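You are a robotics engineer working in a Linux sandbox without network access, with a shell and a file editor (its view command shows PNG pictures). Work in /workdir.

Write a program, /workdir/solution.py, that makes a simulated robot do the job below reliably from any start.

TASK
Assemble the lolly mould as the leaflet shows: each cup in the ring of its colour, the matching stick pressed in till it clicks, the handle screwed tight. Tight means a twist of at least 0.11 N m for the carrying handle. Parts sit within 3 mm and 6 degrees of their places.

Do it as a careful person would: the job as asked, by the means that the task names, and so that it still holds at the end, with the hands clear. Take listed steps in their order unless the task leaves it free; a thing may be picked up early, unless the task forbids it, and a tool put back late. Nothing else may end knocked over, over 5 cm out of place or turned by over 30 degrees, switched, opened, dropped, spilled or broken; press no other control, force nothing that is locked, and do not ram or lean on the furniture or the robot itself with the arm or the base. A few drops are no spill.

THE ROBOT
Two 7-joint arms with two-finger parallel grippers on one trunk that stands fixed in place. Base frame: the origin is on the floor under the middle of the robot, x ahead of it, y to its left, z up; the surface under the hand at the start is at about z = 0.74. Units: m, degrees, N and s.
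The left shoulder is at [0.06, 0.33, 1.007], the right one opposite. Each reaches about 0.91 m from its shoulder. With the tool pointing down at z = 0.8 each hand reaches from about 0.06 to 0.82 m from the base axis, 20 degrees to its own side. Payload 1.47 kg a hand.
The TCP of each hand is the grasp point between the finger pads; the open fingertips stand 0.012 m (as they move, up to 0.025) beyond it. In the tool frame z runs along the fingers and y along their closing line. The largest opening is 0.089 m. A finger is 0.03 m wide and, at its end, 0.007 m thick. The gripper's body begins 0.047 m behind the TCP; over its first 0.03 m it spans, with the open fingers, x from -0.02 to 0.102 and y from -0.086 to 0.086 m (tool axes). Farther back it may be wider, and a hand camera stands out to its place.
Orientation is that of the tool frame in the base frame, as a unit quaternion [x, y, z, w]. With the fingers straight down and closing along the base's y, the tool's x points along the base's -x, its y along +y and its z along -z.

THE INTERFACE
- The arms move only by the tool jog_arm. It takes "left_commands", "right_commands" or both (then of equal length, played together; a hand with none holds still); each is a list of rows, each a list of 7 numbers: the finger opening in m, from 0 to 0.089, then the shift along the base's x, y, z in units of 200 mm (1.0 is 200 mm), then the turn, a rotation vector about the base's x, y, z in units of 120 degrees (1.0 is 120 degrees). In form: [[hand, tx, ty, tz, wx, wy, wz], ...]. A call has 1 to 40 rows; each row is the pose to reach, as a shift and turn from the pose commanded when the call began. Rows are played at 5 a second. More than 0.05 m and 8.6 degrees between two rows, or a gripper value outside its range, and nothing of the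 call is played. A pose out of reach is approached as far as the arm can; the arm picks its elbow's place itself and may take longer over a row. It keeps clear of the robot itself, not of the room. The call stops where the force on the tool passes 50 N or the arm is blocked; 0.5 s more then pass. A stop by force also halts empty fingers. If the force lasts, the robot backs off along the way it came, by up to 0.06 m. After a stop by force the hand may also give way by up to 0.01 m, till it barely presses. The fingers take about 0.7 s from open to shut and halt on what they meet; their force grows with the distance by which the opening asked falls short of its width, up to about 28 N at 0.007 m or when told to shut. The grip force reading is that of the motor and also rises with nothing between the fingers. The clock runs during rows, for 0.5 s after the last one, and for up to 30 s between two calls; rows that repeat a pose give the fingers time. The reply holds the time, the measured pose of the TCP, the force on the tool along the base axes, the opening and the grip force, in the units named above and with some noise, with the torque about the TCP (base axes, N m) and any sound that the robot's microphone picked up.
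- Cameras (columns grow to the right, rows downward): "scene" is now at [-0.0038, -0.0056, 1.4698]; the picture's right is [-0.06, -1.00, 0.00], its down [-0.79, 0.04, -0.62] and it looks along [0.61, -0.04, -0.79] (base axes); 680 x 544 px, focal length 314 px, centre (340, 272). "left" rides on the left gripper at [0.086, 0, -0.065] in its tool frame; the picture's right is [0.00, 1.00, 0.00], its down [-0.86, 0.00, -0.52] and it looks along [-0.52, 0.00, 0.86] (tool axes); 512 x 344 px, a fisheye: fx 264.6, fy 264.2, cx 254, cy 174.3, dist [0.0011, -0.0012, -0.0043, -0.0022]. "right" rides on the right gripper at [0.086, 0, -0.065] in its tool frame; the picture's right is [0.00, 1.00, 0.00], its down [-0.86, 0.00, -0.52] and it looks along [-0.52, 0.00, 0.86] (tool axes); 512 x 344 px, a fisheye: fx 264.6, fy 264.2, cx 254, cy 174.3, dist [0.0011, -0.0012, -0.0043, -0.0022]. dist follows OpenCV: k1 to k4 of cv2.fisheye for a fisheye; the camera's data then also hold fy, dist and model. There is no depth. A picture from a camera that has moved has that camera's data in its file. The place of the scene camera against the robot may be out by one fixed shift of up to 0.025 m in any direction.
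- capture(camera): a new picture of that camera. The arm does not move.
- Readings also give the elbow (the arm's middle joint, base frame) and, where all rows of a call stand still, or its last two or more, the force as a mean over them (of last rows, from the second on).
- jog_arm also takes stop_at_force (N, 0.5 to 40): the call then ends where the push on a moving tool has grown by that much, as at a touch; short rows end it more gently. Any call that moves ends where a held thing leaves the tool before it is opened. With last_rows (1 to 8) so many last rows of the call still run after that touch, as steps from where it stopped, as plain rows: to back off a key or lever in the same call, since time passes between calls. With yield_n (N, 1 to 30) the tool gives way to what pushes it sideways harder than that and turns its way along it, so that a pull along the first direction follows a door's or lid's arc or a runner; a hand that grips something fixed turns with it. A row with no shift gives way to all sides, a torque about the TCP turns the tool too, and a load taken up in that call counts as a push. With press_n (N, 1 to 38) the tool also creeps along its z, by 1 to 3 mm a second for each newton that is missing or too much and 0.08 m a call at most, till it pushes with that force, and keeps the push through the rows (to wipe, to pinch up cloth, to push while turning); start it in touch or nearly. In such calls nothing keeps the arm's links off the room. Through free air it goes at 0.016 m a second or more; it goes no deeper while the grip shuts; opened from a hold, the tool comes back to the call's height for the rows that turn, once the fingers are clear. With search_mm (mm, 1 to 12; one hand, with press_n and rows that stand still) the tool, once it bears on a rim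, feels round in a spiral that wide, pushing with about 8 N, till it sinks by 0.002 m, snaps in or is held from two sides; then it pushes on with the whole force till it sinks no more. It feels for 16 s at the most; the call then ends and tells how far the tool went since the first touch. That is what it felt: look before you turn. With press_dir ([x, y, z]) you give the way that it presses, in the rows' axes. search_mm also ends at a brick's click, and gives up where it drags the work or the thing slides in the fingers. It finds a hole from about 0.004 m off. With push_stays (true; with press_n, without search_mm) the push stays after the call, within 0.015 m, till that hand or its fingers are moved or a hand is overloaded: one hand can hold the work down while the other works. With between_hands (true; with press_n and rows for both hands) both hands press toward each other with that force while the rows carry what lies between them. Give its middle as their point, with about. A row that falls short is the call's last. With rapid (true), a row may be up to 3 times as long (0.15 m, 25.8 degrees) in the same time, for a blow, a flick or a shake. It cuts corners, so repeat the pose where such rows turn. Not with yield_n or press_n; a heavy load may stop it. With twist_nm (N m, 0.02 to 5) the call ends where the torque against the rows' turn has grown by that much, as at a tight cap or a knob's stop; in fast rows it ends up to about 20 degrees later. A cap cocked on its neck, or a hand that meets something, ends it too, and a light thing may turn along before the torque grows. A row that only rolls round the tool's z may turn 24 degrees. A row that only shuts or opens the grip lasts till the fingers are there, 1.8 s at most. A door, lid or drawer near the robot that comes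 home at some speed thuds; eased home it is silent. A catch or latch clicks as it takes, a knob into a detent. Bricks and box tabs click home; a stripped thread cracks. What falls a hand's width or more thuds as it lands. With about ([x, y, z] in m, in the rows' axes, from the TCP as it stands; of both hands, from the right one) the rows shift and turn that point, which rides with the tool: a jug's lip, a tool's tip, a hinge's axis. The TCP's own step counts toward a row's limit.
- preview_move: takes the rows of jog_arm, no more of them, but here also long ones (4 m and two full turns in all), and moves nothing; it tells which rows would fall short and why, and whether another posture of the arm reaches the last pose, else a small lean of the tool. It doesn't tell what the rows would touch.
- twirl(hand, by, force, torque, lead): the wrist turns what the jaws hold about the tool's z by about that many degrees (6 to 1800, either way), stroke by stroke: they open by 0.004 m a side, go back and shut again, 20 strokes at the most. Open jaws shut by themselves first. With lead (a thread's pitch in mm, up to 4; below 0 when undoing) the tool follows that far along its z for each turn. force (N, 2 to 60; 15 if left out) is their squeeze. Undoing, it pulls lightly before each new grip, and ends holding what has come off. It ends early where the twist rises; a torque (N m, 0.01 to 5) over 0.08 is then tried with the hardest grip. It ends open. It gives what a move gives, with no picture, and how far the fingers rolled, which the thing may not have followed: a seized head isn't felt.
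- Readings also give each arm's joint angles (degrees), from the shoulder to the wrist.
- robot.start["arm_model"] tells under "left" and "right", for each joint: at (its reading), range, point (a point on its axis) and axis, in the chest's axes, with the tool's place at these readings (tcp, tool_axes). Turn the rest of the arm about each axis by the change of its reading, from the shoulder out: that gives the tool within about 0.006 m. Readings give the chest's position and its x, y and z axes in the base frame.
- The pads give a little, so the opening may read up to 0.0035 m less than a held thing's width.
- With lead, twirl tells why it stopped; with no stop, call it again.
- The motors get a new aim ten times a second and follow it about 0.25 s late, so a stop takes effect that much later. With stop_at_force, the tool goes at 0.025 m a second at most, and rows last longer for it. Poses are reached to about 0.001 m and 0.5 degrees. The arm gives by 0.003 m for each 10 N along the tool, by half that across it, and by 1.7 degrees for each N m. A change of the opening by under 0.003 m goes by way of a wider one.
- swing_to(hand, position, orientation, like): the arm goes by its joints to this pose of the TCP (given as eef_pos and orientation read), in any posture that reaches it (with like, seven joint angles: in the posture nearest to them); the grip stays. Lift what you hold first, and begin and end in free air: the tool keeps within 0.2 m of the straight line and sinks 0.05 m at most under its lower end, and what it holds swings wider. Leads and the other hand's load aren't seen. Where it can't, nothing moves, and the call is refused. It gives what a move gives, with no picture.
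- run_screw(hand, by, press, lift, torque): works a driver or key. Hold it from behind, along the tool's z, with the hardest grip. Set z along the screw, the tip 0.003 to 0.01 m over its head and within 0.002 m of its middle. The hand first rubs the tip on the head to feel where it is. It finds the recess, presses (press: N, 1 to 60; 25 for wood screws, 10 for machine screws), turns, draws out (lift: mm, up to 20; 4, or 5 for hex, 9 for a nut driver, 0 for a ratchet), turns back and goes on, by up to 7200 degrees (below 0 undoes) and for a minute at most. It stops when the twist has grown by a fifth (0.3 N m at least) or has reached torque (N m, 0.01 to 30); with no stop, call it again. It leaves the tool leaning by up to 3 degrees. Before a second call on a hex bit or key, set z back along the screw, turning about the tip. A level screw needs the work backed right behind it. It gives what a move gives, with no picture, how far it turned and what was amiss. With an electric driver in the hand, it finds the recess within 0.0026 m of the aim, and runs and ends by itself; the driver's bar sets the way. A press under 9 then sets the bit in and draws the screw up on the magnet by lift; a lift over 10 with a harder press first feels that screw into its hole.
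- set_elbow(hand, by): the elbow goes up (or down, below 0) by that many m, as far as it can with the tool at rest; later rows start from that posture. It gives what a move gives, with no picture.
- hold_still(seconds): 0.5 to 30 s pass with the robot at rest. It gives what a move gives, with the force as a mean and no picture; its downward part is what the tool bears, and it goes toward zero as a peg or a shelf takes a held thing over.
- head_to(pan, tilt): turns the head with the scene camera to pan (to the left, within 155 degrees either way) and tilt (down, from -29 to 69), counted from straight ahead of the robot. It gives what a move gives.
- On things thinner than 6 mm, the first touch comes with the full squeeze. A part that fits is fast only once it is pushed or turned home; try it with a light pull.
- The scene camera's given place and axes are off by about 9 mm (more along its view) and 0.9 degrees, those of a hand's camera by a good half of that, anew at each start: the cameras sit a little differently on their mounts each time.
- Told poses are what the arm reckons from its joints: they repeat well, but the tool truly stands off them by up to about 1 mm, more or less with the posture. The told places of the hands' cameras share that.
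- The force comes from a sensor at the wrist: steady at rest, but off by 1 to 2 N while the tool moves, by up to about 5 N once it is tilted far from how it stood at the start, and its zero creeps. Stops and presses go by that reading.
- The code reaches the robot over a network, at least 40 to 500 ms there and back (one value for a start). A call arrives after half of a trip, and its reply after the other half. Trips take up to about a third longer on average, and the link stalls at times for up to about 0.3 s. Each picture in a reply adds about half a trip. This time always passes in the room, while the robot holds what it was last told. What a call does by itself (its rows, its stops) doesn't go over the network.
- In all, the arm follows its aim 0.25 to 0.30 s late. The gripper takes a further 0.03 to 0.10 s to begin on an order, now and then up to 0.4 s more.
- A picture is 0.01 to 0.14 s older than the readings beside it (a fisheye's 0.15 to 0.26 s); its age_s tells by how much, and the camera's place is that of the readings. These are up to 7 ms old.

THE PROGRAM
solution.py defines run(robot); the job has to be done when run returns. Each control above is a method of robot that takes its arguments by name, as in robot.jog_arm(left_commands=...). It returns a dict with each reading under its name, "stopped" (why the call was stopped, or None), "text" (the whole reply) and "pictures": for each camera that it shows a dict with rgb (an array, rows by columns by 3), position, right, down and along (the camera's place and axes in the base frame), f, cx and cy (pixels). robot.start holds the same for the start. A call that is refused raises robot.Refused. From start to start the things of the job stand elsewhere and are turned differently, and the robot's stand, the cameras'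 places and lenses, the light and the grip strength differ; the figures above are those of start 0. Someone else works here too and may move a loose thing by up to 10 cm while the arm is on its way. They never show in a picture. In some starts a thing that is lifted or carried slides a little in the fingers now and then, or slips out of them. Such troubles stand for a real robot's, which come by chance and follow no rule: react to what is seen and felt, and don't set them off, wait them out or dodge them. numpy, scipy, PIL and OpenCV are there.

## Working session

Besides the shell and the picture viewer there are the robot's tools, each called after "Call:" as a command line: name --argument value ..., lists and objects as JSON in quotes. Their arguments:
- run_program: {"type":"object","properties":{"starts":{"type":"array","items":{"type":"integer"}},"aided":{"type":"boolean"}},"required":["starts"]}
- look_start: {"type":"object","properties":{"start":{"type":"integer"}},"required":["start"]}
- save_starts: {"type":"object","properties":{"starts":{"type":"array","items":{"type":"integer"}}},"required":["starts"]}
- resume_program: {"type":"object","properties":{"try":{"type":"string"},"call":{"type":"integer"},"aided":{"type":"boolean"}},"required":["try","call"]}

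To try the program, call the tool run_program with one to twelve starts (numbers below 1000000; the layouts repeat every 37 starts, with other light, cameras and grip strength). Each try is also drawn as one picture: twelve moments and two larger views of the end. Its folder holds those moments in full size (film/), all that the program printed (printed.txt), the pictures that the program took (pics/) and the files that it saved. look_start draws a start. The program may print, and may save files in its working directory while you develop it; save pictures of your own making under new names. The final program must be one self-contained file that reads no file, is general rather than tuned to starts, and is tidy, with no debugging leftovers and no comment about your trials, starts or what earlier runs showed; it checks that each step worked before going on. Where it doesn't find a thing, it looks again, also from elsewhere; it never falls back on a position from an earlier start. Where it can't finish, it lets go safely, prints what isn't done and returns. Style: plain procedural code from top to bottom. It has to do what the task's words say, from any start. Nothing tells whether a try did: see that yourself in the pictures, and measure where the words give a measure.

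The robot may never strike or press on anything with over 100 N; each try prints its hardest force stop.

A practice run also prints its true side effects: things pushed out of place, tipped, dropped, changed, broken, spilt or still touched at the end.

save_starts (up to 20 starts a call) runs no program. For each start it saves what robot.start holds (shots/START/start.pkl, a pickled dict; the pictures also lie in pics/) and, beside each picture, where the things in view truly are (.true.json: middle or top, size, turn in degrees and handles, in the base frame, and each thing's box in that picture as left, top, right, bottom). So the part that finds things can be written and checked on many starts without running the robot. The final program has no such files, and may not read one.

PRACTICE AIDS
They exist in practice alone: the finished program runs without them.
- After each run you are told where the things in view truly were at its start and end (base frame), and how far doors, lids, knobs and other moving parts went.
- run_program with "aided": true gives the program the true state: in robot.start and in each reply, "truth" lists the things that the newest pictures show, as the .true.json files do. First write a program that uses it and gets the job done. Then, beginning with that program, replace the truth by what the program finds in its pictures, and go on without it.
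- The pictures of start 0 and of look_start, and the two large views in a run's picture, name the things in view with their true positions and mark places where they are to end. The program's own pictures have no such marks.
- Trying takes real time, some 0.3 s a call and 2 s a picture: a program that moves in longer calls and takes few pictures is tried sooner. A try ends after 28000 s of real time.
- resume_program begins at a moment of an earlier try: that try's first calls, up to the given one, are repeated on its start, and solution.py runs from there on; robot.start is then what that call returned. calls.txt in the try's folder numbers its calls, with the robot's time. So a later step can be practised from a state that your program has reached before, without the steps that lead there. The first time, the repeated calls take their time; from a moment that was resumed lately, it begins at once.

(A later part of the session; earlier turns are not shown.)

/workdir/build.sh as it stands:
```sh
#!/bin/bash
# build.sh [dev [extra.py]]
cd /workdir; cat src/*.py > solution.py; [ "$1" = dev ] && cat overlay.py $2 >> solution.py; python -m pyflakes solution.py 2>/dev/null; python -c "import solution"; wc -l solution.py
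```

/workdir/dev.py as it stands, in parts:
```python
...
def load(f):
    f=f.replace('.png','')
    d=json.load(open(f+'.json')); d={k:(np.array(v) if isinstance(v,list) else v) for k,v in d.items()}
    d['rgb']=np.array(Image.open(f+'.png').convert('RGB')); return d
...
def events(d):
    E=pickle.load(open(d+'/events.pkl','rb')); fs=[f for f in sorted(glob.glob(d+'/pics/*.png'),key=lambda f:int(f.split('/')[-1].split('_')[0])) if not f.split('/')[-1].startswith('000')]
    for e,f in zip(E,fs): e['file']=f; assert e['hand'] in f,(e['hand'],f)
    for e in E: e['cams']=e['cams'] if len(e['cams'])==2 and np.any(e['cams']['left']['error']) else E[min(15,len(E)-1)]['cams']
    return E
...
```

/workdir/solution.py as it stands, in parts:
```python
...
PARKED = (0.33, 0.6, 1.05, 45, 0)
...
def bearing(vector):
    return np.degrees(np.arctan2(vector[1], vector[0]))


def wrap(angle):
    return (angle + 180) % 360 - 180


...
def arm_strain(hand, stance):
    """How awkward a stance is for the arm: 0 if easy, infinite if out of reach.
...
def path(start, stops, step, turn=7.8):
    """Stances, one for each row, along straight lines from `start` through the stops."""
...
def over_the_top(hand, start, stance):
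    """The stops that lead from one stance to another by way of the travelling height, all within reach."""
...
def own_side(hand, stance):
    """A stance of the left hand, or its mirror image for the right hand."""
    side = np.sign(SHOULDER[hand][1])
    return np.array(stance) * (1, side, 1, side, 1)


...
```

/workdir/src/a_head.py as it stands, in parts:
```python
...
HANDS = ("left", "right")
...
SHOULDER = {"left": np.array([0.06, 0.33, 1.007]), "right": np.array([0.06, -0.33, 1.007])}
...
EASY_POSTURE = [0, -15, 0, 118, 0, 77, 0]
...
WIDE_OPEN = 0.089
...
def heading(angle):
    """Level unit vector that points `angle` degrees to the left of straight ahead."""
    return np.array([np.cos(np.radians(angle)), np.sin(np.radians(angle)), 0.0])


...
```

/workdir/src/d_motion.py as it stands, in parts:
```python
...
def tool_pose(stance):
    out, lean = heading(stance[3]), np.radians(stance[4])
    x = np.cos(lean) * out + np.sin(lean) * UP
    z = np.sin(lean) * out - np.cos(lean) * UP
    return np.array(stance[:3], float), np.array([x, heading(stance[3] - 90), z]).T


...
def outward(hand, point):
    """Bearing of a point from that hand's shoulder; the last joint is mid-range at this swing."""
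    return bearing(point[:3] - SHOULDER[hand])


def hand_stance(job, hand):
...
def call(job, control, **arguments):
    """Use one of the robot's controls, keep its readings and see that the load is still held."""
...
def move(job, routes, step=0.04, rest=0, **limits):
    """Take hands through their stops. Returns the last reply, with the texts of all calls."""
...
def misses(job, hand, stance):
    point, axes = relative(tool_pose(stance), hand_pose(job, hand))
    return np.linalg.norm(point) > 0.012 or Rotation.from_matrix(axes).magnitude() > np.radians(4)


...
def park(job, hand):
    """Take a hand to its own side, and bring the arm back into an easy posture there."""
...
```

```bash
cd /workdir && cat src/f_task.py; cat overlay.py; cat lg.sh
```

```text
# ---------------------------------------------------------------- looking

def finger_points(job, hand):
    """A hand's fingers as lumps of points."""
    origin, axes = hand_pose(job, hand)
    return [origin + box_points(*box, 0.005).reshape(-1, 3) @ axes.T
            for box in finger_boxes(job["readings"][hand + "_finger_gap"])]


def look(job, hand):
    """A new view from a hand's camera."""
    picture = job["robot"].capture(camera=hand)["pictures"][hand]
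    if hand not in job["cameras"]:
        job["cameras"][hand] = {"cast": colour_cast(picture["rgb"]), "error": np.zeros(6)}
    return make_view(picture, job["cameras"][hand], finger_points(job, hand))


def holds(job, hand):
    return bool(job["load"]) and job["load"]["hand"] == hand


def free_hand(job, point):
    """The empty hand that is nearest to a point."""
    return min(HANDS, key=lambda hand: np.linalg.norm(SHOULDER[hand] - point) + holds(job, hand))


def past_load(job, hand, view):
    """The view without the part that this hand holds."""
    if not holds(job, hand):
        return view
    lumps = bulk(job["load"]["name"], compose(hand_pose(job, hand), job["load"]["held"]))
    return masked({**view, "fingers": view["fingers"] + lumps})


def look_over(job, stations):
    """Views from both hands as they pass over the table side by side."""
    views = []
    for hand in HANDS:
        park(job, hand)
        if not holds(job, hand):
            job["opening"][hand] = WIDE_OPEN
    for x, y, lean in stations:
        move(job, {hand: [drawn_in(hand, np.array([x, y - aside, TRAVEL_Z, 0, lean]))]
                   for hand, aside in zip(HANDS, (0, HANDS_APART))}, rest=3)
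        views += [past_load(job, hand, look(job, hand)) for hand in HANDS]
    return views


def look_round(job, hand, point):
    """Views of a point from three sides."""
    take_turn(job, hand)
    views, z = [], 1.0 if "handle" in job["done"] else 0.95
    for turn, lean in ((-80, 10), (0, 30), (80, 10)):
        stance = vantage(hand, point, turn, lean, z)
        move(job, {hand: [stance] if views else over_the_top(hand, hand_stance(job, hand), stance)}, rest=3)
        views.append(look(job, hand))
    return views


def stand_shape(job):
    """The pieces of the stand and of the parts that are in it."""
    shape = pieces("stand")
    for name in sorted(job["done"] - {"handle"}):
        offset = home_pose(name, (np.zeros(3), np.eye(3)))[0]
        shape += [(look, offset, profile) for look, _, profile in pieces(name)]
    return shape


def set_stand(job, pose):
    job["things"]["stand"] = pose
    job["things"].update({name: home_pose(name, pose) for name in job["done"]})


def survey_stand(job, views):
    """Find the stand. While it is empty, its rings also tell how each camera sits on its hand."""
    pose, shape = find_stand(carve(views, *WORK_SPACE)), stand_shape(job)
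    for hand in HANDS:
        if not holds(job, hand):
            views = views + look_round(job, hand, along(pose, 0.04))
    calibrate = not job["done"] and not job["load"]
    pose = fit(shape, pose, views, (0.01, 0.01, 0.01, 4, 4, 5), reaches=(12, 10, 8, 6, 4, 3, 2, 2), calibrate=calibrate)
    if angle_between(pose[1][:, 2], UP) < 1.5:
        level = (np.r_[pose[0][:2], ground(job["board"], pose[0])], spin(np.radians(bearing(pose[1][:, 0])) * UP))
        pose = fit(shape, level, views, (0.01, 0.01, 0.0002, 0.2, 0.2, 5), reaches=(4, 3, 2, 2), calibrate=calibrate)
    views = [masked(view) for view in views]
    if support(shape, pose, views) < STAND_FOUND:
        raise Setback("the stand wasn't found")
    set_stand(job, pose)
    return views


def survey_parts(job, names, views, box):
    """Find parts in a box of space, with a closer look at doubtful ones; returns the names of those not seen."""
    volume = carve(views, *box)
    for name in names:
        pose, alike = find_part(job, name, views, volume)
        if alike > GLIMPSED and (alike < SURE or not is_upright(pose)):
            views += look_round(job, free_hand(job, pose[0]), along(pose, 0.03))
            volume = carve(views, *box)
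            pose, alike = find_part(job, name, views, volume)
        if alike >= FOUND:
            job["things"][name] = pose
    return [name for name in names if name not in job["things"]]


def survey(job):
    """Find the board, the stand and all loose parts afresh, looking farther afield if need be."""
    views = look_over(job, SURVEY)
    job["board"] = find_board(views)
    views = survey_stand(job, views)
    job["board"] = fit(pieces("board"), job["board"], views, (0.01, 0.01, 0.0001, 0.01, 0.01, 2),
                       reaches=(12, 8, 6, 4, 3))
    check_parts(job, views)
    loose = [name for name in (*STICKS, *CUPS, "handle")
             if name not in job["done"] and not (job["load"] and job["load"]["name"] == name)]
    for name in loose:
        job["things"].pop(name, None)
    missing = survey_parts(job, loose, views, WORK_SPACE)
    if missing:
        views += look_over(job, WIDER_SURVEY)
        missing = survey_parts(job, survey_parts(job, missing, views, WORK_SPACE), views, WHOLE_TABLE)
        job["put in"].update(cup for cup in CUPS if cup in missing)  # it may have fallen into its ring
        check_parts(job, views)
    sticks = [job["things"][name] for name in STICKS if name in loose and name not in missing]
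    job["block"] += [column for column in block_columns(job["board"], sticks)
                     if all(np.hypot(*np.subtract(column, known)[:2]) > 0.011 for known in job["block"])]
    job["surveyed"] = True


def track_part(job, name, view):
    """Where a resting part is now; it has to be near the place where it was last seen."""
    known = job["things"][name]
    play = resting_play(known)
    if name in job["done"]:
        known, play = home_pose(name, track_stand(job, [view])), (0.001, 0.001, 0.004, 0.3, 0.3, 10)
    shape = shown_pieces(name, known)
    pose = fit(shape, known, [view], play)
    shift = np.linalg.norm(along(pose, 0.04) - along(known, 0.04))
    if shift > 0.009 or likeness(shape, pose, [view]) < STILL_THERE:
        if any(np.linalg.norm(known[0] - point) < 0.005 for point in job["hidden"]):
            return known  # a survey has since found it there again, so it is only hard to see from here
        job["hidden"].append(known[0])
        if not job["turned"]:
            job["done"].discard(name)
        raise Setback(f"the {name} isn't where it was")
    job["things"][name] = pose
    return pose


def track_stand(job, views):
    shape, known = stand_shape(job), job["things"]["stand"]
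    pose = fit(shape, known, views, (0.004, 0.004, 0.0002, 0.1, 0.1, 3))
    if support(shape, pose, views) < STAND_FOUND:
        raise Setback("the stand isn't where it was")
    set_stand(job, pose)
    return pose


def shifted_load(job, views):
    """How the held part sits in the hand if it seems to have slid or swung between the fingers, else None."""
    load = job["load"]
    shape, tool = bare_pieces(load["name"]), hand_pose(job, load["hand"])
    known, shifted = compose(tool, load["held"]), None
    same = fit(shape, known, views, (0.0007, 0.0005, 0.0007, 1, 0.7, 1), frame=tool[1], reaches=(5, 4, 3))
    best = support(shape, same, views, slack=2) + 0.1
    for turn in (0, -10, 10, -20, 20):
        swung = compose(tool, compose((np.zeros(3), spin(np.radians([0, turn, 0]))), load["held"]))
        for slide in (0, -0.006, 0.006, -0.012, 0.012):
            play = (0.003, 0.0007, 0.003, 1, 4 if turn else 0.5, 1)
            pose = fit(shape, (along(swung, slide), swung[1]), views, play, frame=tool[1], reaches=(8, 6, 4, 3, 3))
            change = (1000 * np.linalg.norm(relative(pose, tool)[0] - relative(known, tool)[0])
                      + angle_between(pose[1][:, 2], known[1][:, 2]))
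            merit = support(shape, pose, views, slack=2) - change / 100
            if merit > best:
                best, shifted = merit, relative(tool, pose)
    return shifted


def measure_load(job):
    """Show the load to the other hand's camera, which sees it from the side, and find how it sits now."""
    load = job["load"]
    hand, other = load["hand"], other_hand(load["hand"])
    take_turn(job, hand)
    travel(job, hand, own_side(hand, SHOWING))
    job["opening"][other] = WIDE_OPEN
    travel(job, other, own_side(other, WATCHING))
    from_side = masked(look(job, other), finger_points(job, hand))
    load["held"] = shifted_load(job, [look(job, hand), from_side]) or load["held"]
    load["measured"] = True


def view_with_load(job):
    """Check the part in the hand, and return the view past it."""
    load = job["load"]
    view = look(job, load["hand"])
    if load["goal"][1] == 0 and not load["measured"] and shifted_load(job, [view]):
        raise Misfit(f"the {load['name']} may have slid in the fingers")
    return past_load(job, load["hand"], view)


def is_seated(job, name, views):
    """Whether a cup is in its ring, or a stick sits squarely on its cup."""
    shape, home = pieces(name), home_pose(name, job["things"]["stand"])
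    views = nearest_views(views, along(home, 0.04))
    if kind_of(name) == "cup":
        return name.replace("cup", "stick") in job["done"] or fill(shape, home, views) > 0.55
    pose = fit(shape, home, views, (0.005, 0.005, 0.004, 6, 6, 10))
    return (likeness(shape, pose, views) > STILL_THERE and np.linalg.norm(pose[0] - home[0]) < 0.003
            and angle_between(pose[1][:, 2], UP) < 5)


def check_parts(job, views):
    """See which of the cups and sticks that were put in are at their places; the others are put in again."""
    for name in (name for name in (*STICKS, *CUPS) if name in job["put in"]):
        if is_seated(job, name, views):
            job["done"].add(name)
        else:
            print(f"The {name} isn't seen at its place.")
            job["done"].discard(name)
            job["surveyed"] = False
    job["checked"] = set(job["done"])
    set_stand(job, job["things"]["stand"])


def inspect_parts(job):
    stand = job["things"]["stand"]
    views = look_round(job, free_hand(job, stand[0]), along(stand, 0.08))
    track_stand(job, views)
    check_parts(job, views)


# ---------------------------------------------------------------- handling the parts

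def reach_for(job, plan):
    """Bring the open fingers round a thing, aiming by a last picture from just above it."""
    name, hand, hold, grasp = plan["name"], plan["hand"], plan["hold"], plan["grasp"]
    known, hover = job["things"][name], max(HOVER_Z, grasp[2] + 0.06)
    job["opening"][hand] = grasp_opening(name, known, hold, grasp)
    travel(job, hand, at_height(grasp, hover))
    view = look(job, hand)
    pose = track_stand(job, [view]) if name == "stand" else track_part(job, name, view)
    turn = 0 if stands_on_end(known) else wrap(bearing(pose[1][:, 2]) - bearing(known[1][:, 2]))
    grasp = grasp_stance(job, name, pose, hold, grasp[3] + turn, grasp[4])
    go(job, hand, [at_height(grasp, hover)], rest=1)
    if feel_down(job, hand, grasp)[0] > 0.004:
        job["failed grasps"].append(plan["grasp"])
        raise Setback(f"the fingers met something on their way to the {name}")


def pick(job, plan):
    """Grasp a thing; from then on the plan is the job's load."""
    name, hand = plan["name"], plan["hand"]
    reach_for(job, plan)
    opening = job["opening"][hand]
    if abs(set_fingers(job, hand, 0) - grip_width(plan)) > 0.005:
        set_fingers(job, hand, opening)
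        job["failed grasps"].append(plan["grasp"])
        raise Setback(f"the fingers didn't close on the {name}")
    job["put in"].discard(name)
    job["load"] = {**plan, "held": pinched(hand_pose(job, hand), job["things"][name], plan["hold"]), "measured": False}


def let_go(job):
    """Open the fingers and draw them up off the part."""
    load, job["load"] = job["load"], None
    hand = load["hand"]
    pose = compose(hand_pose(job, hand), load["held"])
    set_fingers(job, hand, grip_width(load) + ROOM_TO_LET_GO)
    move(job, {hand: [raised(hand_stance(job, hand), 0.05)]}, step=0.015)
    return pose


def aim(job, views):
    """The stance that has the load at its goal, going by the latest views."""
    load = job["load"]
    goal = (home_pose(load["name"], track_stand(job, views))[0], 0) if load["home"] else load["goal"]
    return place_stance(job, load, goal, load["place"][3])


def carry(job):
    """Lift the load and bring it to just over its goal. Returns the stance at the goal."""
    load = job["load"]
    hand, kind = load["hand"], kind_of(load["name"])
    start = hand_stance(job, hand)
    if start[2] < HOVER_Z:
        move(job, {hand: [raised(start, 0.06)]}, step=0.015)
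    travel(job, hand, at_height(load["place"], TRAVEL_Z))
    views = [view_with_load(job)]
    place = aim(job, views)
    drop = 0.012 + (ENTRY[kind] - HOME[kind] + (kind == "stick") * 0.051 if load["home"] else 0.02)
    go(job, hand, [at_height(place, max(TRAVEL_Z, place[2] + drop)), raised(place, drop)])
    views.append(view_with_load(job))
    place = aim(job, views)
    go(job, hand, [raised(place, drop)], rest=1)
    return place


def feel_round(job, place):
    """Lower the load to a stance; while it rests on a rim, try a little to each side. Tells if it got there."""
    hand = job["load"]["hand"]
    for aside in [np.zeros(3)] + [0.0016 * heading(place[3] + turn) for turn in (0, 180, 90, 270, 45, 225, 135, 315)]:
        spot = np.r_[place[:3] + aside, place[3:]]
        if aside.any():
            lifted = raised(hand_stance(job, hand), 0.003)
            move(job, {hand: [lifted, at_height(spot, lifted[2])]}, rest=1)
        short = feel_down(job, hand, raised(spot, -0.004), step=0.0015, force=3)[0] - 0.004
        if not 0.0022 < short < 0.0075:
            break
    return abs(short) <= 0.0022


def lower_in(job, place):
    """Lower a cup into its ring or the handle onto its stud."""
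    feel_down(job, job["load"]["hand"], raised(place, 0.008))
    if not feel_round(job, place):
        raise Misfit(f"the {job['load']['name']} didn't go in")


def press_in(job, place):
    """Press a stick into its cup till it clicks, and see by its height that the cup is right down."""
    name, hand = job["load"]["name"], job["load"]["hand"]
    came_with_cup = np.linalg.norm(job["things"][name][0] - home_pose(name, job["things"]["stand"])[0]) < 0.012
    short, reply = feel_down(job, hand, raised(place, 0.008))
    if short > 0.006 and "snap" not in reply["text"]:
        raise Misfit(f"the {name} missed its cup")
    heard = reply["text"] + feel_down(job, hand, raised(place, -0.006), step=0.002, force=12)[1]["text"]
    if "snap" not in heard and not came_with_cup:
        heard += call(job, job["robot"].jog_arm, **{hand + "_commands": [[0] * 7] * 3},
                      press_n=18, press_dir=[0, 0, -1], search_mm=3)["text"]
    down = hand_pose(job, hand)[0][2] - place[2] < 0.0025
    if not down and ("snap" in heard or came_with_cup):
        move(job, {hand: [raised(hand_stance(job, hand), 0.004)]}, rest=1)
        down = feel_round(job, place)
    if "snap" not in heard and not (came_with_cup and down):
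        let_go(job)
        raise Setback(f"the {name} didn't click and is to be gripped anew")


def put(job):
    """Bring the load to its goal and leave it there."""
    load = job["load"]
    name, hand = load["name"], load["hand"]
    place = carry(job)
    if not load["home"]:
        job["unhandy"].append(job["things"][name])
        feel_down(job, hand, raised(place, 0.008))
        feel_down(job, hand, raised(place, -0.004), step=0.0015, force=3)
        job["things"][name] = at_rest(job, name, let_go(job))
        job["surveyed"] = abs(load["goal"][1]) in (0, LYING_TILT[kind_of(name)])  # else it topples
        return
    if kind_of(name) == "stick":
        press_in(job, place)
    else:
        lower_in(job, place)
    job["put in"].add(name)
    job["done"].add(name)
    job["things"][name] = home_pose(name, job["things"]["stand"])
    let_go(job)


def settle_stand(job):
    """Slide the stand by its stud if it hangs over the board's edge, is too far off or is in the way.

    Returns whether it was moved.
    """
    stand, spot = job["things"]["stand"], stand_spot(job)
    if spot is None or np.hypot(*(spot - stand[0])[:2]) < 0.005 or job["stand moves"] > 4:
        return False
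    hold = TIPS["stand"] + tip_reach(width_at("stand", 0))
    blockers, found = obstacles(job, ["stand"]), []
    for hand in HANDS:
        for swing in swings(hand, stand[0]):
            for lean in (0, 12, 24, 36):
                grasp = grasp_stance(job, "stand", stand, hold, swing, lean)
                place = np.r_[grasp[:3] + spot - stand[0], swing, lean]
                opening = grasp_opening("stand", stand, hold, grasp)
                cost = stance_cost(hand, grasp, opening, blockers) + strain(hand, place)
                if cost < np.inf:
                    found.append({"cost": cost, "name": "stand", "hand": hand, "hold": hold,
                                  "grasp": grasp, "place": place})
    plan = first_workable(job, found)
    if not plan:
        return False
    hand = plan["hand"]
    job["stand moves"] += 1
    pick(job, plan)
    move(job, {hand: [at_height(plan["place"], hand_stance(job, hand)[2])]}, step=0.005, rest=2, stop_at_force=15)
    let_go(job)
    job["surveyed"], job["impasses"] = False, 0
    return True


def tighten(job):
    """Screw the handle down till the twist has risen to TIGHT."""
    pose, blockers = job["things"]["handle"], obstacles(job, ["handle"])
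    hold = TIPS["handle"] + tip_reach(width_at("handle", 0.1))
    found = []
    for hand in HANDS:
        grasp = np.r_[along(pose, hold), outward(hand, pose[0]), 0]
        found.append({"cost": arm_strain(hand, raised(grasp, 0.05)), "name": "handle", "hand": hand,
                      "hold": hold, "grasp": grasp, "place": grasp})
    plan = first_workable(job, [plan for plan in found if plan["cost"] < np.inf])
    if not plan:
        raise Setback("no hand reaches the handle from above")
    hand = plan["hand"]
    reach_for(job, plan)
    for _ in range(5):
        reply = call(job, job["robot"].twirl, hand=hand, by=900, force=20, torque=TIGHT, lead=1)
        job["turned"] += abs(reply["fingers rolled"])
        if "twist" in (reply["stopped"] or ""):
            break
    job["opening"][hand] = grip_width(plan) + ROOM_TO_GRASP
    move(job, {hand: [raised(hand_stance(job, hand), 0.05)]}, step=0.015)
    if "twist" not in (reply["stopped"] or ""):
        raise Setback("the handle doesn't get tight")
    if job["turned"] < THREAD_TURN - 700:
        raise Setback("the handle binds before it is down")
    job["tight"], job["checked"] = True, set()


# ---------------------------------------------------------------- the job

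def next_parts(job):
    """The parts whose turn it is: first the cups, then the sticks, then the handle."""
    sticks = [stick for stick, cup in zip(STICKS, CUPS) if cup in job["done"]]
    for stage in (CUPS, sticks, ["handle"]):
        names = [name for name in stage if name not in job["done"]]
        if names:
            return names
    return []


def bring_part(job):
    """Take the part that is easiest to handle to its place, or else to a spot that is handier."""
    if job["load"]:
        measure_load(job)
        names = [job["load"]["name"]]
    else:
        names = [name for name in next_parts(job) if name in job["things"]]
    job["part"] = (names or next_parts(job))[0]
    fallen = [name for name in names if name in STICKS and not job["load"] and not is_upright(job["things"][name])]
    plan = choose_plan(job, fallen) or choose_plan(job, names)  # a fallen stick needs the room that others would take
    if not plan:
        job["impasses"] += bool(names)
        raise Setback(f"no way was found to bring in the {job['part']}" if names else f"the {job['part']} isn't seen")
    job["part"], job["impasses"] = plan["name"], 0
    if job["load"]:
        job["load"] = plan
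    else:
        pick(job, plan)
    put(job)


def work(job):
    """Do the next step."""
    stage_is_over = job["done"] in ({*CUPS}, {*CUPS, *STICKS}) or (job["tight"] and not next_parts(job))
    if not job["surveyed"]:
        survey(job)
    elif stage_is_over and job["done"] != job["checked"]:
        inspect_parts(job)
    elif not next_parts(job):
        tighten(job)
    elif job["load"] or not settle_stand(job):
        bring_part(job)


def is_finished(job):
    return job["tight"] and job["checked"] == {*CUPS, *STICKS, "handle"}


def leave(job):
    """Set down whatever is still held, and take the hands out of the way."""
    if job["load"]:
        hand = job["load"]["hand"]
        start = hand_stance(job, hand)
        spot = [*free_spots(job, job["load"]["name"], 0.03), start][0]
        stance = drawn_in(hand, np.r_[spot[:2], TRAVEL_Z, start[3:]])
        move(job, {hand: over_the_top(hand, start, stance)})
        feel_down(job, hand, at_height(stance, BOARD_Z + 0.03))
        let_go(job)
    for hand in HANDS:
        park(job, hand)


def run(robot):
    job = {"robot": robot, "readings": dict(robot.start), "opening": dict.fromkeys(HANDS, WIDE_OPEN),
           "cameras": {}, "board": None, "block": [], "things": {}, "hidden": [], "surveyed": False,
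           "part": None, "load": None, "put in": set(), "done": set(), "checked": set(), "turned": 0, "tight": False,
           "setbacks": collections.Counter(), "failed grasps": [], "unhandy": [], "impasses": 0, "stand moves": 0}
    for _ in range(MOST_STEPS):
        if is_finished(job) or job["setbacks"][job["part"]] >= MOST_SETBACKS:
            break
        try:
            work(job)
        except (Setback, robot.Refused) as setback:
            print("Setback:", setback)
            job["setbacks"][job["part"]] += 1
            job["surveyed"] = isinstance(setback, Misfit)
            if job["surveyed"]:
                job["load"]["misfits"] += 1
    for _ in range(2):
        try:
            leave(job)
            break
        except (Setback, robot.Refused) as setback:
            print("Setback:", setback)
    undone = [name for name in (*CUPS, *STICKS, "handle") if name not in job["done"]]
    if is_finished(job):
        print("The mould is assembled and its handle is tight.")
    else:
        print("Not done:", ", ".join(undone) or ("the last check" if job["tight"] else "tightening the handle"))


# ======== DEV OVERLAY (not part of the final program)
import pickle, time as _time, traceback as _tb
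_L=open('log.txt','w'); _EV=[]; _T={}; _N=[0]; _J=[None]
np.set_printoptions(precision=4,suppress=True,linewidth=250)
def _log(*a): print(*a,file=_L,flush=True)
_TN={'stand':'lolly stand','handle':'carrying handle',**{f'{c} {k}':f'{c} lolly {k}' for c in COLOURS for k in('stick','cup')}}
_MID={'stand':.0385,'cup':.04,'stick':0,'handle':.054}
def _truth(r):
    t=r.get('truth')
    if t:
        for a in (t['things'] if isinstance(t,dict) else t): _T[a['name']]={**a,'n':_N[0]}
def _err(name,pose):
    t=_T.get(_TN[name]); c=along(pose,_MID[kind_of(name)]); s=f"{c} tilt {angle_between(pose[1][:,2],UP):.1f}"
    if t: s+=f" ERR{'' if t['n']==_N[0] else '(old)'} {((c-t['centre'])*1000).round(1)} ttilt {t['tilt']}"
    return s
class _R:
    def __init__(s,r): s.r=r; s.start=r.start; s.Refused=r.Refused; _truth(r.start); s.k=0
    def __getattr__(s,name):
        def f(**kw):
            s.k+=1
            try: r=getattr(s.r,name)(**kw)
            except s.Refused as e: _log(f'  #{s.k} {name} REFUSED',e); raise
            if name=='capture':
                _N[0]+=1; _truth(r); j=_J[0]
                _EV.append(dict(n=_N[0],k=s.k,hand=kw['camera'],tool=hand_pose(j,kw['camera']),gap=j['readings'][kw['camera']+'_finger_gap'],things=dict(j['things']),load=j['load'] and dict(j['load']),done=set(j['done']),cams={h:{k:v.copy() for k,v in c.items()} for h,c in j['cameras'].items()},T=dict(_T),board=j['board']))
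                pickle.dump(_EV,open('events.pkl','wb')); _log(f'  #{s.k} pic {_N[0]} {kw["camera"]}'); return r
            std=('left joints','right joints','clock','left_','right_','chest','head','the commanded')
            extra=' | '.join(l for l in r['text'].split('\n') if not l.startswith(std))[:400]
            if name=='preview_move': _log(f'  #{s.k} preview',list(kw),extra); return r
            hs=[h for h in HANDS if h+'_commands' in kw or kw.get('hand')==h]
            o={k:v for k,v in kw.items() if not k.endswith('_commands') and k not in('position','orientation','like','hand')}
            for h in hs: _log(f"  #{s.k} t{r['clock']:.0f} {name[:5]} {h[0]} n{len(kw.get(h+'_commands',[]))} {o or ''} p{r[h+'_eef_pos']} F{r[h+'_wrist_force']} T{r[h+'_wrist_torque'][2]} g{r[h+'_finger_gap']} e{r[h+'_elbow'][2]:.2f} j{[round(a) for a in r[h+'_joint angles']]}",extra)
            return r
        return f
def _wrap(name,after=None,before=None):
    g=globals()[name]
    def f(*a,**k):
        if before: before(*a,**k)
        r=g(*a,**k)
        if after: after(r,*a,**k)
        return r
    globals()[name]=f
_last={}
def _keep(n):
    def f(r,*a,**k): _last.setdefault(n,[]).append(r); del _last[n][:-40]
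    return f
_wrap('likeness',_keep('like')); _wrap('support',_keep('sup'))
def _sv(r,job):
    _log('SURVEY cams',{h:(c['error']*1000).round(1) for h,c in job['cameras'].items()},'board',job['board'][0],round(bearing(job['board'][1][:,0]),1),_T.get('white backdrop board',{}).get('centre'),_T.get('white backdrop board',{}).get('yaw'))
    for n,p in job['things'].items(): _log('   ',n,_err(n,p))
_wrap('survey',_sv)
_wrap('survey_stand',lambda r,job,v:_log('STAND sup',round(_last['sup'][-1],2)))
_wrap('find_part',lambda r,job,n,*a:_log('   find',n,round(r[1],2),r[0] and r[0][0]))
_wrap('track_part',lambda r,job,n,v:_log('TRACK',n,round(_last['like'][-1],2),_err(n,r)))
_wrap('track_stand',lambda r,job,v:_log('TSTAND',round(_last['sup'][-1],2),_err('stand',r),'yaw',round(bearing(r[1][:,0]),1),_T.get('lolly stand',{}).get('yaw')))
def _tl(r,job,v):
    l=job['load']; t=hand_pose(job,l['hand']); a=l['held']
    _log('LOAD',len(v),l['name'],'like',round(_last['sup'][-26],2),round(max(_last['sup'][-25:]),2),'prior',_err(l['name'],compose(t,a)),*(['| SHIFT',((r[0]-a[0])*1000).round(1),_err(l['name'],compose(t,r))] if r else []))
_wrap('shifted_load',_tl)
_wrap('first_workable',lambda p,job,f:_log('PLAN',len(f),p and {k:(round(v,2) if k=='cost' else v) for k,v in p.items() if k not in('held',)}))
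_wrap('aim',lambda r,job,v:_log('AIM',r))
_wrap('fill',_keep('fill')); _wrap('fit',_keep('fit'))
def _st(r,job,n,v):
    if 'stick' in n: p=_last['fit'][-1]; _log('SEATED',n,r,round(_last['like'][-1],2),((p[0]-home_pose(n,job['things']['stand'])[0])*1000).round(1),_err(n,p))
    elif n.replace('cup','stick') not in job['done']: _log('SEATED',n,r,round(_last['fill'][-1],2))
_wrap('is_seated',_st)
def _w0(job): _J[0]=job; _log('WORK',''.join(sorted(n[0].upper() if 'stick' in n else n[0] for n in job['done'])),f'cpu {_time.process_time():.0f}')
_wrap('work',None,_w0)
def _si(s,*a): Exception.__init__(s,*a); _log('SETBACK',*a,'last like',_last.get('like',[0])[-1],'sup',_last.get('sup',[0])[-1])
Setback.__init__=_si
_run=run
def run(robot):
    import os; _log('CWD',os.getcwd())
    try: _run(_R(robot))
    except Exception: _log(_tb.format_exc()); raise
#!/bin/bash
# lg.sh dir [pattern] : compact log
sed -E 's/(left|right) joints allow a turn about the tool.s z of: \[[^]]*\]( \| )?//g; s/\{.stopped.: None, .every row.*//; s/np.float64//g; s/array//g; s/ +/ /g; s/stopped in row [0-9]+ \((left|right) hand\): the force on the tool changed by as much as was asked[^|]*/FSTOP/; s/\{.stop_at_force.: ([0-9]+)\}/sf\1/; s/jog_a //; s/.goal.:.*//' $1/log.txt | grep -E "${2:-.}" | cut -c1-${3:-240}
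```

```bash
cd /workdir && grep -n "REFUSED" runs/016_start53/log.txt | head -3 | cut -c1-400; ./lg.sh runs/016_start53 . 260 | grep -B14 -A3 -m1 "REFUSED"; awk 'length>120' src/*.py
```

```text
858:  #489 swing_to REFUSED it found no way there; nothing moved
864:  #494 swing_to REFUSED it found no way there; nothing moved
870:  #499 swing_to REFUSED it found no way there; nothing moved
 #479 t1440 r n2 p[0.7147, -0.1779, 0.9109] F[-2.4, -0.3, 2.0] T-0.08 g0.0317 e1.24 j[4, 29, 8, 95, 16, 37, -44] 
 #480 t1444 r n13 sf5 p[0.7151, -0.1781, 0.851] F[-1.8, -0.3, 2.1] T-0.05 g0.0317 e1.22 j[4, 34, 8, 97, 16, 30, -46] 
 #481 t1446 r n2 p[0.7152, -0.1783, 0.8512] F[-2.1, -0.5, 2.0] T-0.05 g0.0147 e1.22 j[4, 34, 8, 96, 16, 30, -46] 
SHIFT stand belief [0.0516 0.0611 0. ]
 #482 t1448 r n4 p[0.7146, -0.1781, 0.9112] F[-2.0, -0.5, 1.5] T-0.04 g0.0147 e1.24 j[4, 29, 7, 94, 15, 38, -43] 
 #483 t1452 r n14 p[0.7389, 0.0735, 0.9995] F[-1.8, -0.5, 1.7] T-0.03 g0.0147 e1.09 j[28, 63, 6, 22, 0, 71, -14] 
 #484 pic 121 right
LOAD 1 red stick like 0.76 0.77 prior [0.7393 0.0735 0.9585] tilt 0.8 ERR [ 0.3 0.5 -0.5] ttilt 1
SETBACK the stand isn't where it was last like 0.9037824104944209 sup 0.0
WORK BGOPYbgopry cpu 303
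 #485 t1455 r n21 p[0.7231, 0.0583, 1.0026] F[-1.4, -0.3, 1.9] T-0.03 g0.0147 e1.02 j[29, 76, 3, -4, 3, 84, -13] right hand out of reach, approached as far as the arm can: row 2 (row 2: joint 4 at its end (1 is at the shoulder); short by 0.031 m and 3.0 degree
 #486 t1456 r n17 p[0.7233, 0.0546, 1.0023] F[-1.6, -0.2, 1.5] T-0.03 g0.0147 e1.03 j[29, 76, 3, -2, 3, 84, -13] right hand out of reach, approached as far as the arm can: row 1 (row 1: joint 4 at its end (1 is at the shoulder); short by 0.035 m and 4.0 degree
 #487 t1460 set_e r n0 {'by': 0.3} p[0.7232, 0.0541, 1.0029] F[-1.7, -0.3, 1.6] T-0.05 g0.0147 e1.13 j[32, 70, 121, -3, -117, 86, -12] right hand out of reach, approached as far as the arm can: row 1
 #488 t1461 r n20 p[0.7223, 0.0528, 1.0036] F[-1.7, -0.2, 1.9] T-0.04 g0.0147 e1.13 j[32, 70, 121, -4, -117, 86, -13] right hand out of reach, approached as far as the arm can: row 1 (row 1: joint 4 at its end (1 is at the shoulder); short by 0.037 m and 4.0 d
 #489 swing_to REFUSED it found no way there; nothing moved
WORK BGOPYbgopry cpu 303
 #490 t1463 r n20 p[0.7225, 0.0513, 1.0041] F[-1.6, -0.1, 1.6] T-0.05 g0.0147 e1.13 j[32, 70, 121, -3, -117, 86, -12] right hand out of reach, approached as far as the arm can: row 1 (row 1: joint 4 at its end (1 is at the shoulder); short by 0.037 m and 4.0 d
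 #491 t1465 r n17 p[0.7229, 0.0468, 1.0041] F[-2.0, -0.2, 2.0] T-0.06 g0.0147 e1.14 j[32, 69, 121, -4, -117, 86, -12] right hand out of reach, approached as far as the arm can: row 1 (row 1: joint 4 at its end (1 is at the shoulder); short by 0.035 m and 4.0 d
SLOPES = {"cup": (-2, 0.06, 0.7, 2), "stick": (-3, -1.3, -0.7, -0.36, 0.36, 1, 3), "handle": (0.09, 0.45, 0.9, 1.4, 2.5)}
```

```bash
cd /workdir && ./lg.sh runs/016_start53 "PLAN" 330 | tail -1; python - <<'E'
import pickle, numpy as np
from solution import *
ev=pickle.load(open('runs/016_start53/events.pkl','rb'))
e=[x for x in ev if x['n']==121][0]
p,ax=e['tool']; sw=bearing(ax[:,1])+90; ln=np.degrees(np.arctan2(ax[2,0],-ax[2,2]))
st=np.r_[p,wrap(sw),ln]; print(st, arm_strain('right',st))
for s in over_the_top('right',st,own_side('right',PARKED)): print(s.round(3), arm_strain('right',s))
for s in path(st,over_the_top('right',st,own_side('right',PARKED)),0.04)[:8]: print(s.round(3), arm_strain('right',s))
E
cat x.py
```

```text
PLAN 112 {'cost': (0.87), 'name': 'red stick', 'hand': 'right', 'grasp': ([ 0.7145, -0.1786, 0.851 , 43.0225, 24. ]), 'hold': (0.04092564874612793), 'misfits': 0, 'place': ([ 0.6884, 0.0131, 0.8719, 43.6306, 24.0182]), 
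[ 0.7389      0.0735      0.9995     43.61016934 24.21325773] inf
[ 0.739  0.074  1.    43.61  24.213] inf
[ 0.724  0.065  1.    43.61  24.213] 0.7763476206732258
[  0.33  -0.6    1.05 -45.     0.  ] 7.674069732103994e-66
[  0.33  -0.6    1.05 -45.     0.  ] 7.674069732103994e-66
[ 0.724  0.065  1.    43.61  24.213] 0.7763476206732258
[7.0500e-01 3.2000e-02 1.0020e+00 3.9180e+01 2.3003e+01] 2.8795908369568056e-05
[ 6.8500e-01 -2.0000e-03  1.0050e+00  3.4749e+01  2.1792e+01] 7.350500587591141e-06
[ 0.665 -0.035  1.008 30.319 20.581] 1.0513407140517335e-06
[ 0.645 -0.068  1.01  25.888 19.371] 3.0905223418511216e-08
[ 0.626 -0.101  1.012 21.458 18.16 ] 2.6877693924743335e-10
[ 0.606 -0.135  1.015 17.027 16.949] 1.5101952744834993e-07
[ 0.586 -0.168  1.018 12.597 15.739] 1.263038425670808e-06
import os
_S=int(os.getcwd().split('start')[-1]) if 'start' in os.getcwd() else 0
_rng=np.random.default_rng(_S+1000)
_drops=[STICKS[_rng.integers(6)]]+[CUPS[_rng.integers(6)]]*(_S%2)+['handle']*(_S%2==0)
_shift=[(CUPS+STICKS)[_rng.integers(12)]]
_put=put
def put(job):
    load=job['load']; hand=load['hand']; start=hand_stance(job,hand)
    if load['name'] in _drops:
        if start[2]<HOVER_Z: move(job,{hand:[raised(start,0.06)]},step=0.015)
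        _drops.remove(load['name']); start=hand_stance(job,hand)
        way=path(start,over_the_top(hand,start,at_height(load['place'],TRAVEL_Z)),0.04)[:36]
        rows=rows_to(job,hand,way); k=_rng.integers(len(rows))
        for r in rows[k:]: r[0]=grip_width(load)+0.012
        _log('DROP',load['name'],way[k])
        call(job,job['robot'].jog_arm,**{hand+'_commands':rows}); set_fingers(job,hand,0)
    if load['name'] in _shift and load['home']:
        _shift.clear(); d=_rng.choice([.006,.012,.03,.08])*heading(_rng.uniform(0,360)); s=job['things']['stand']
        _log('SHIFT stand belief',d); set_stand(job,(s[0]+d,s[1])); load['place']=load['place']+np.r_[d,0,0]
    _put(job)
```

```bash
cd /workdir && cp x.py x_inject.py && cat > x2.py <<'E'
def _run(robot):
    job = {"robot": robot, "readings": dict(robot.start), "opening": dict.fromkeys(HANDS, WIDE_OPEN), "load": None}
    _J[0]=job
    park(job,'left'); park(job,'right')
    def J(t): print(t, hand_stance(job,'right').round(3), job['readings']['right_joint angles'])
    def sw(st,like):
        try:
            kw=dict(like=like) if like is not None else {}
            call(job, robot.swing_to, hand='right', position=list(st[:3]), orientation=list(Rotation.from_matrix(tool_pose(st)[1]).as_quat()), **kw); J('swung'); return True
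        except robot.Refused as e: print('refused',e); return False
    for trial in range(3):
        move(job,{'right':[np.array([0.7145,-0.1786,0.91,43,24])]}); J('a')
        move(job,{'right':[np.array([0.7145,-0.1786,1.0,43,24]),np.array([0.7389+0.01*trial,0.0735,1.0,43.6,24.2])]}); J('b')
        move(job,{'right':[own_side('right',PARKED)]}); J('c')
        if misses(job,'right',own_side('right',PARKED)):
            st=hand_stance(job,'right')
            if trial==0 and sw(own_side('right',PARKED),EASY_POSTURE): continue
            mid=np.r_[SHOULDER['right'][:2]+0.45*heading(outward('right',st))[:2],1.05,outward('right',st),0]
            near=np.r_[st[:2]-0.06*heading(outward('right',st))[:2],st[2:]]
            for s in (mid,near):
                print('try',s.round(3))
                if sw(s,EASY_POSTURE) or sw(s,None): break
            try: park(job,'right')
            except robot.Refused as e: print('park refused')
            J('d')
E
./build.sh dev x2.py
```

```text
1871 solution.py
```

Call:
run_program --starts '[0]'

```text
start 0: the program ran to its end; ended at 55 s after 14 calls; force stops 0; side effects: none; picture: runs/017_start0/film.png
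truly, at the start (base frame, m): lolly stand middle [0.637, -0.02, 0.787], turned -100.0 degrees; red lolly cup middle [0.486, 0.247, 0.789], turned -132.0 degrees; orange lolly cup middle [0.427, 0.001, 0.78], turned -90.0 degrees; yellow lolly cup middle [0.8, -0.044, 0.788], turned 45.0 degrees; green lolly cup middle [0.773, 0.293, 0.789], turned 101.0 degrees; blue lolly cup middle [0.592, 0.134, 0.788], turned -69.0 degrees; purple lolly cup middle [0.769, 0.184, 0.789], turned 110.0 degrees; red lolly stick middle [0.671, -0.223, 0.81], turned -90.0 degrees; orange lolly stick middle [0.551, -0.287, 0.81], turned -90.0 degrees; yellow lolly stick middle [0.551, -0.223, 0.81], turned -90.0 degrees; green lolly stick middle [0.611, -0.287, 0.81], turned -90.0 degrees; blue lolly stick middle [0.611, -0.223, 0.81], turned -90.0 degrees; purple lolly stick middle [0.671, -0.287, 0.81], turned -90.0 degrees; carrying handle middle [0.459, -0.133, 0.794], turned -175.0 degrees; drying block middle [0.636, -0.255, 0.779], turned -90.0 degrees; white backdrop board middle [0.641, -0.03, 0.744], turned -90.0 degrees
truly, at the end (base frame, m): lolly stand middle [0.637, -0.02, 0.787], turned -100.0 degrees; red lolly cup middle [0.486, 0.247, 0.789], turned -132.0 degrees; orange lolly cup middle [0.427, 0.001, 0.78], turned -90.0 degrees; yellow lolly cup middle [0.8, -0.044, 0.788], turned 45.0 degrees; green lolly cup middle [0.773, 0.293, 0.789], turned 101.0 degrees; blue lolly cup middle [0.592, 0.134, 0.788], turned -69.0 degrees; purple lolly cup middle [0.769, 0.184, 0.789], turned 110.0 degrees; red lolly stick middle [0.671, -0.223, 0.81], turned -90.0 degrees; orange lolly stick middle [0.551, -0.287, 0.81], turned -90.0 degrees; yellow lolly stick middle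 [0.551, -0.223, 0.81], turned -90.0 degrees; green lolly stick middle [0.611, -0.287, 0.81], turned -90.0 degrees; blue lolly stick middle [0.611, -0.223, 0.81], turned -90.0 degrees; purple lolly stick middle [0.671, -0.287, 0.81], turned -90.0 degrees; carrying handle middle [0.459, -0.133, 0.794], turned -175.0 degrees; tea towel middle [0.584, 0.447, 0.761], its own corners [[0.703, 0.467, 0.741], [0.576, 0.521, 0.741], [0.516, 0.379, 0.741], [0.544, 0.336, 0.74]], 22% lying open
a [ 0.714 -0.18   0.91  43.051 23.693] [4.4, 29.2, 6.9, 94.4, 15.4, 37.5, -43.9]
b [ 0.739  0.073  0.999 43.456 24.21 ] [28.1, 63.1, 4.5, 23.0, 1.8, 70.5, -14.4]
c [  0.329  -0.6     1.051 -45.028   0.   ] [-11.2, -22.0, -28.1, 122.1, -10.4, 77.8, 9.7]
a [ 0.715 -0.178  0.91  43.069 24.088] [11.9, 29.2, -2.0, 94.1, 22.5, 38.3, -48.1]
b [ 0.744  0.061  1.    43.591 24.139] [28.1, 61.6, -0.7, 25.5, 7.5, 69.7, -16.7]
c [  0.33   -0.601   1.05  -45.134   0.15 ] [-4.1, -23.6, -33.9, 122.1, -13.2, 78.0, 12.1]
a [ 0.715 -0.178  0.91  43.125 23.747] [17.7, 29.6, -9.0, 93.6, 27.0, 39.6, -50.8]
b [ 0.754  0.045  0.999 43.265 24.434] [27.8, 63.8, -7.2, 21.6, 14.5, 71.7, -19.1]
c [  0.331  -0.6     1.05  -44.517  -0.169] [9.7, -27.8, -43.6, 121.3, -19.2, 80.3, 17.5]
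```

```bash
cd /workdir && cat > x2.py <<'E'
def _run(robot):
    job = {"robot": robot, "readings": dict(robot.start), "opening": dict.fromkeys(HANDS, WIDE_OPEN), "load": None}
    _J[0]=job
    park(job,'left'); park(job,'right')
    def J(t): print(t, hand_stance(job,'right').round(3), job['readings']['right_joint angles'])
    def sw(st,like):
        try:
            kw=dict(like=like) if like is not None else {}
            call(job, robot.swing_to, hand='right', position=list(st[:3]), orientation=list(Rotation.from_matrix(tool_pose(st)[1]).as_quat()), **kw); J('swung'); return True
        except robot.Refused as e: print('refused',e); return False
    stuck=0
    for trial in range(6):
        move(job,{'right':[np.array([0.7145,-0.1786,0.91,43,24])]})
        move(job,{'right':[np.array([0.7145,-0.1786,1.0,43,24]),np.array([0.7389+0.004*trial,0.0735,1.0,43.6,24.2])]},rest=3)
        if trial>2: move(job,{'right':[np.array([0.76,0.09,1.0,43.6,24.2])]},rest=3)
        J('b')
        move(job,{'right':over_the_top('right',hand_stance(job,'right'),own_side('right',PARKED))}); J('c')
        if misses(job,'right',own_side('right',PARKED)):
            stuck+=1
            st=hand_stance(job,'right')
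            if stuck==1 and sw(own_side('right',PARKED),EASY_POSTURE): continue
            mid=np.r_[SHOULDER['right'][:2]+0.45*heading(outward('right',st))[:2],1.05,outward('right',st),0]
            near=np.r_[st[:2]-0.06*heading(outward('right',st))[:2],st[2:]]
            for s in (mid,near):
                print('try',s.round(3))
                if sw(s,EASY_POSTURE) or sw(s,None): break
            try: park(job,'right')
            except robot.Refused as e: print('park refused')
            J('d')
        sw(own_side('right',PARKED),EASY_POSTURE)
E
./build.sh dev x2.py
```

```text
1876 solution.py
```

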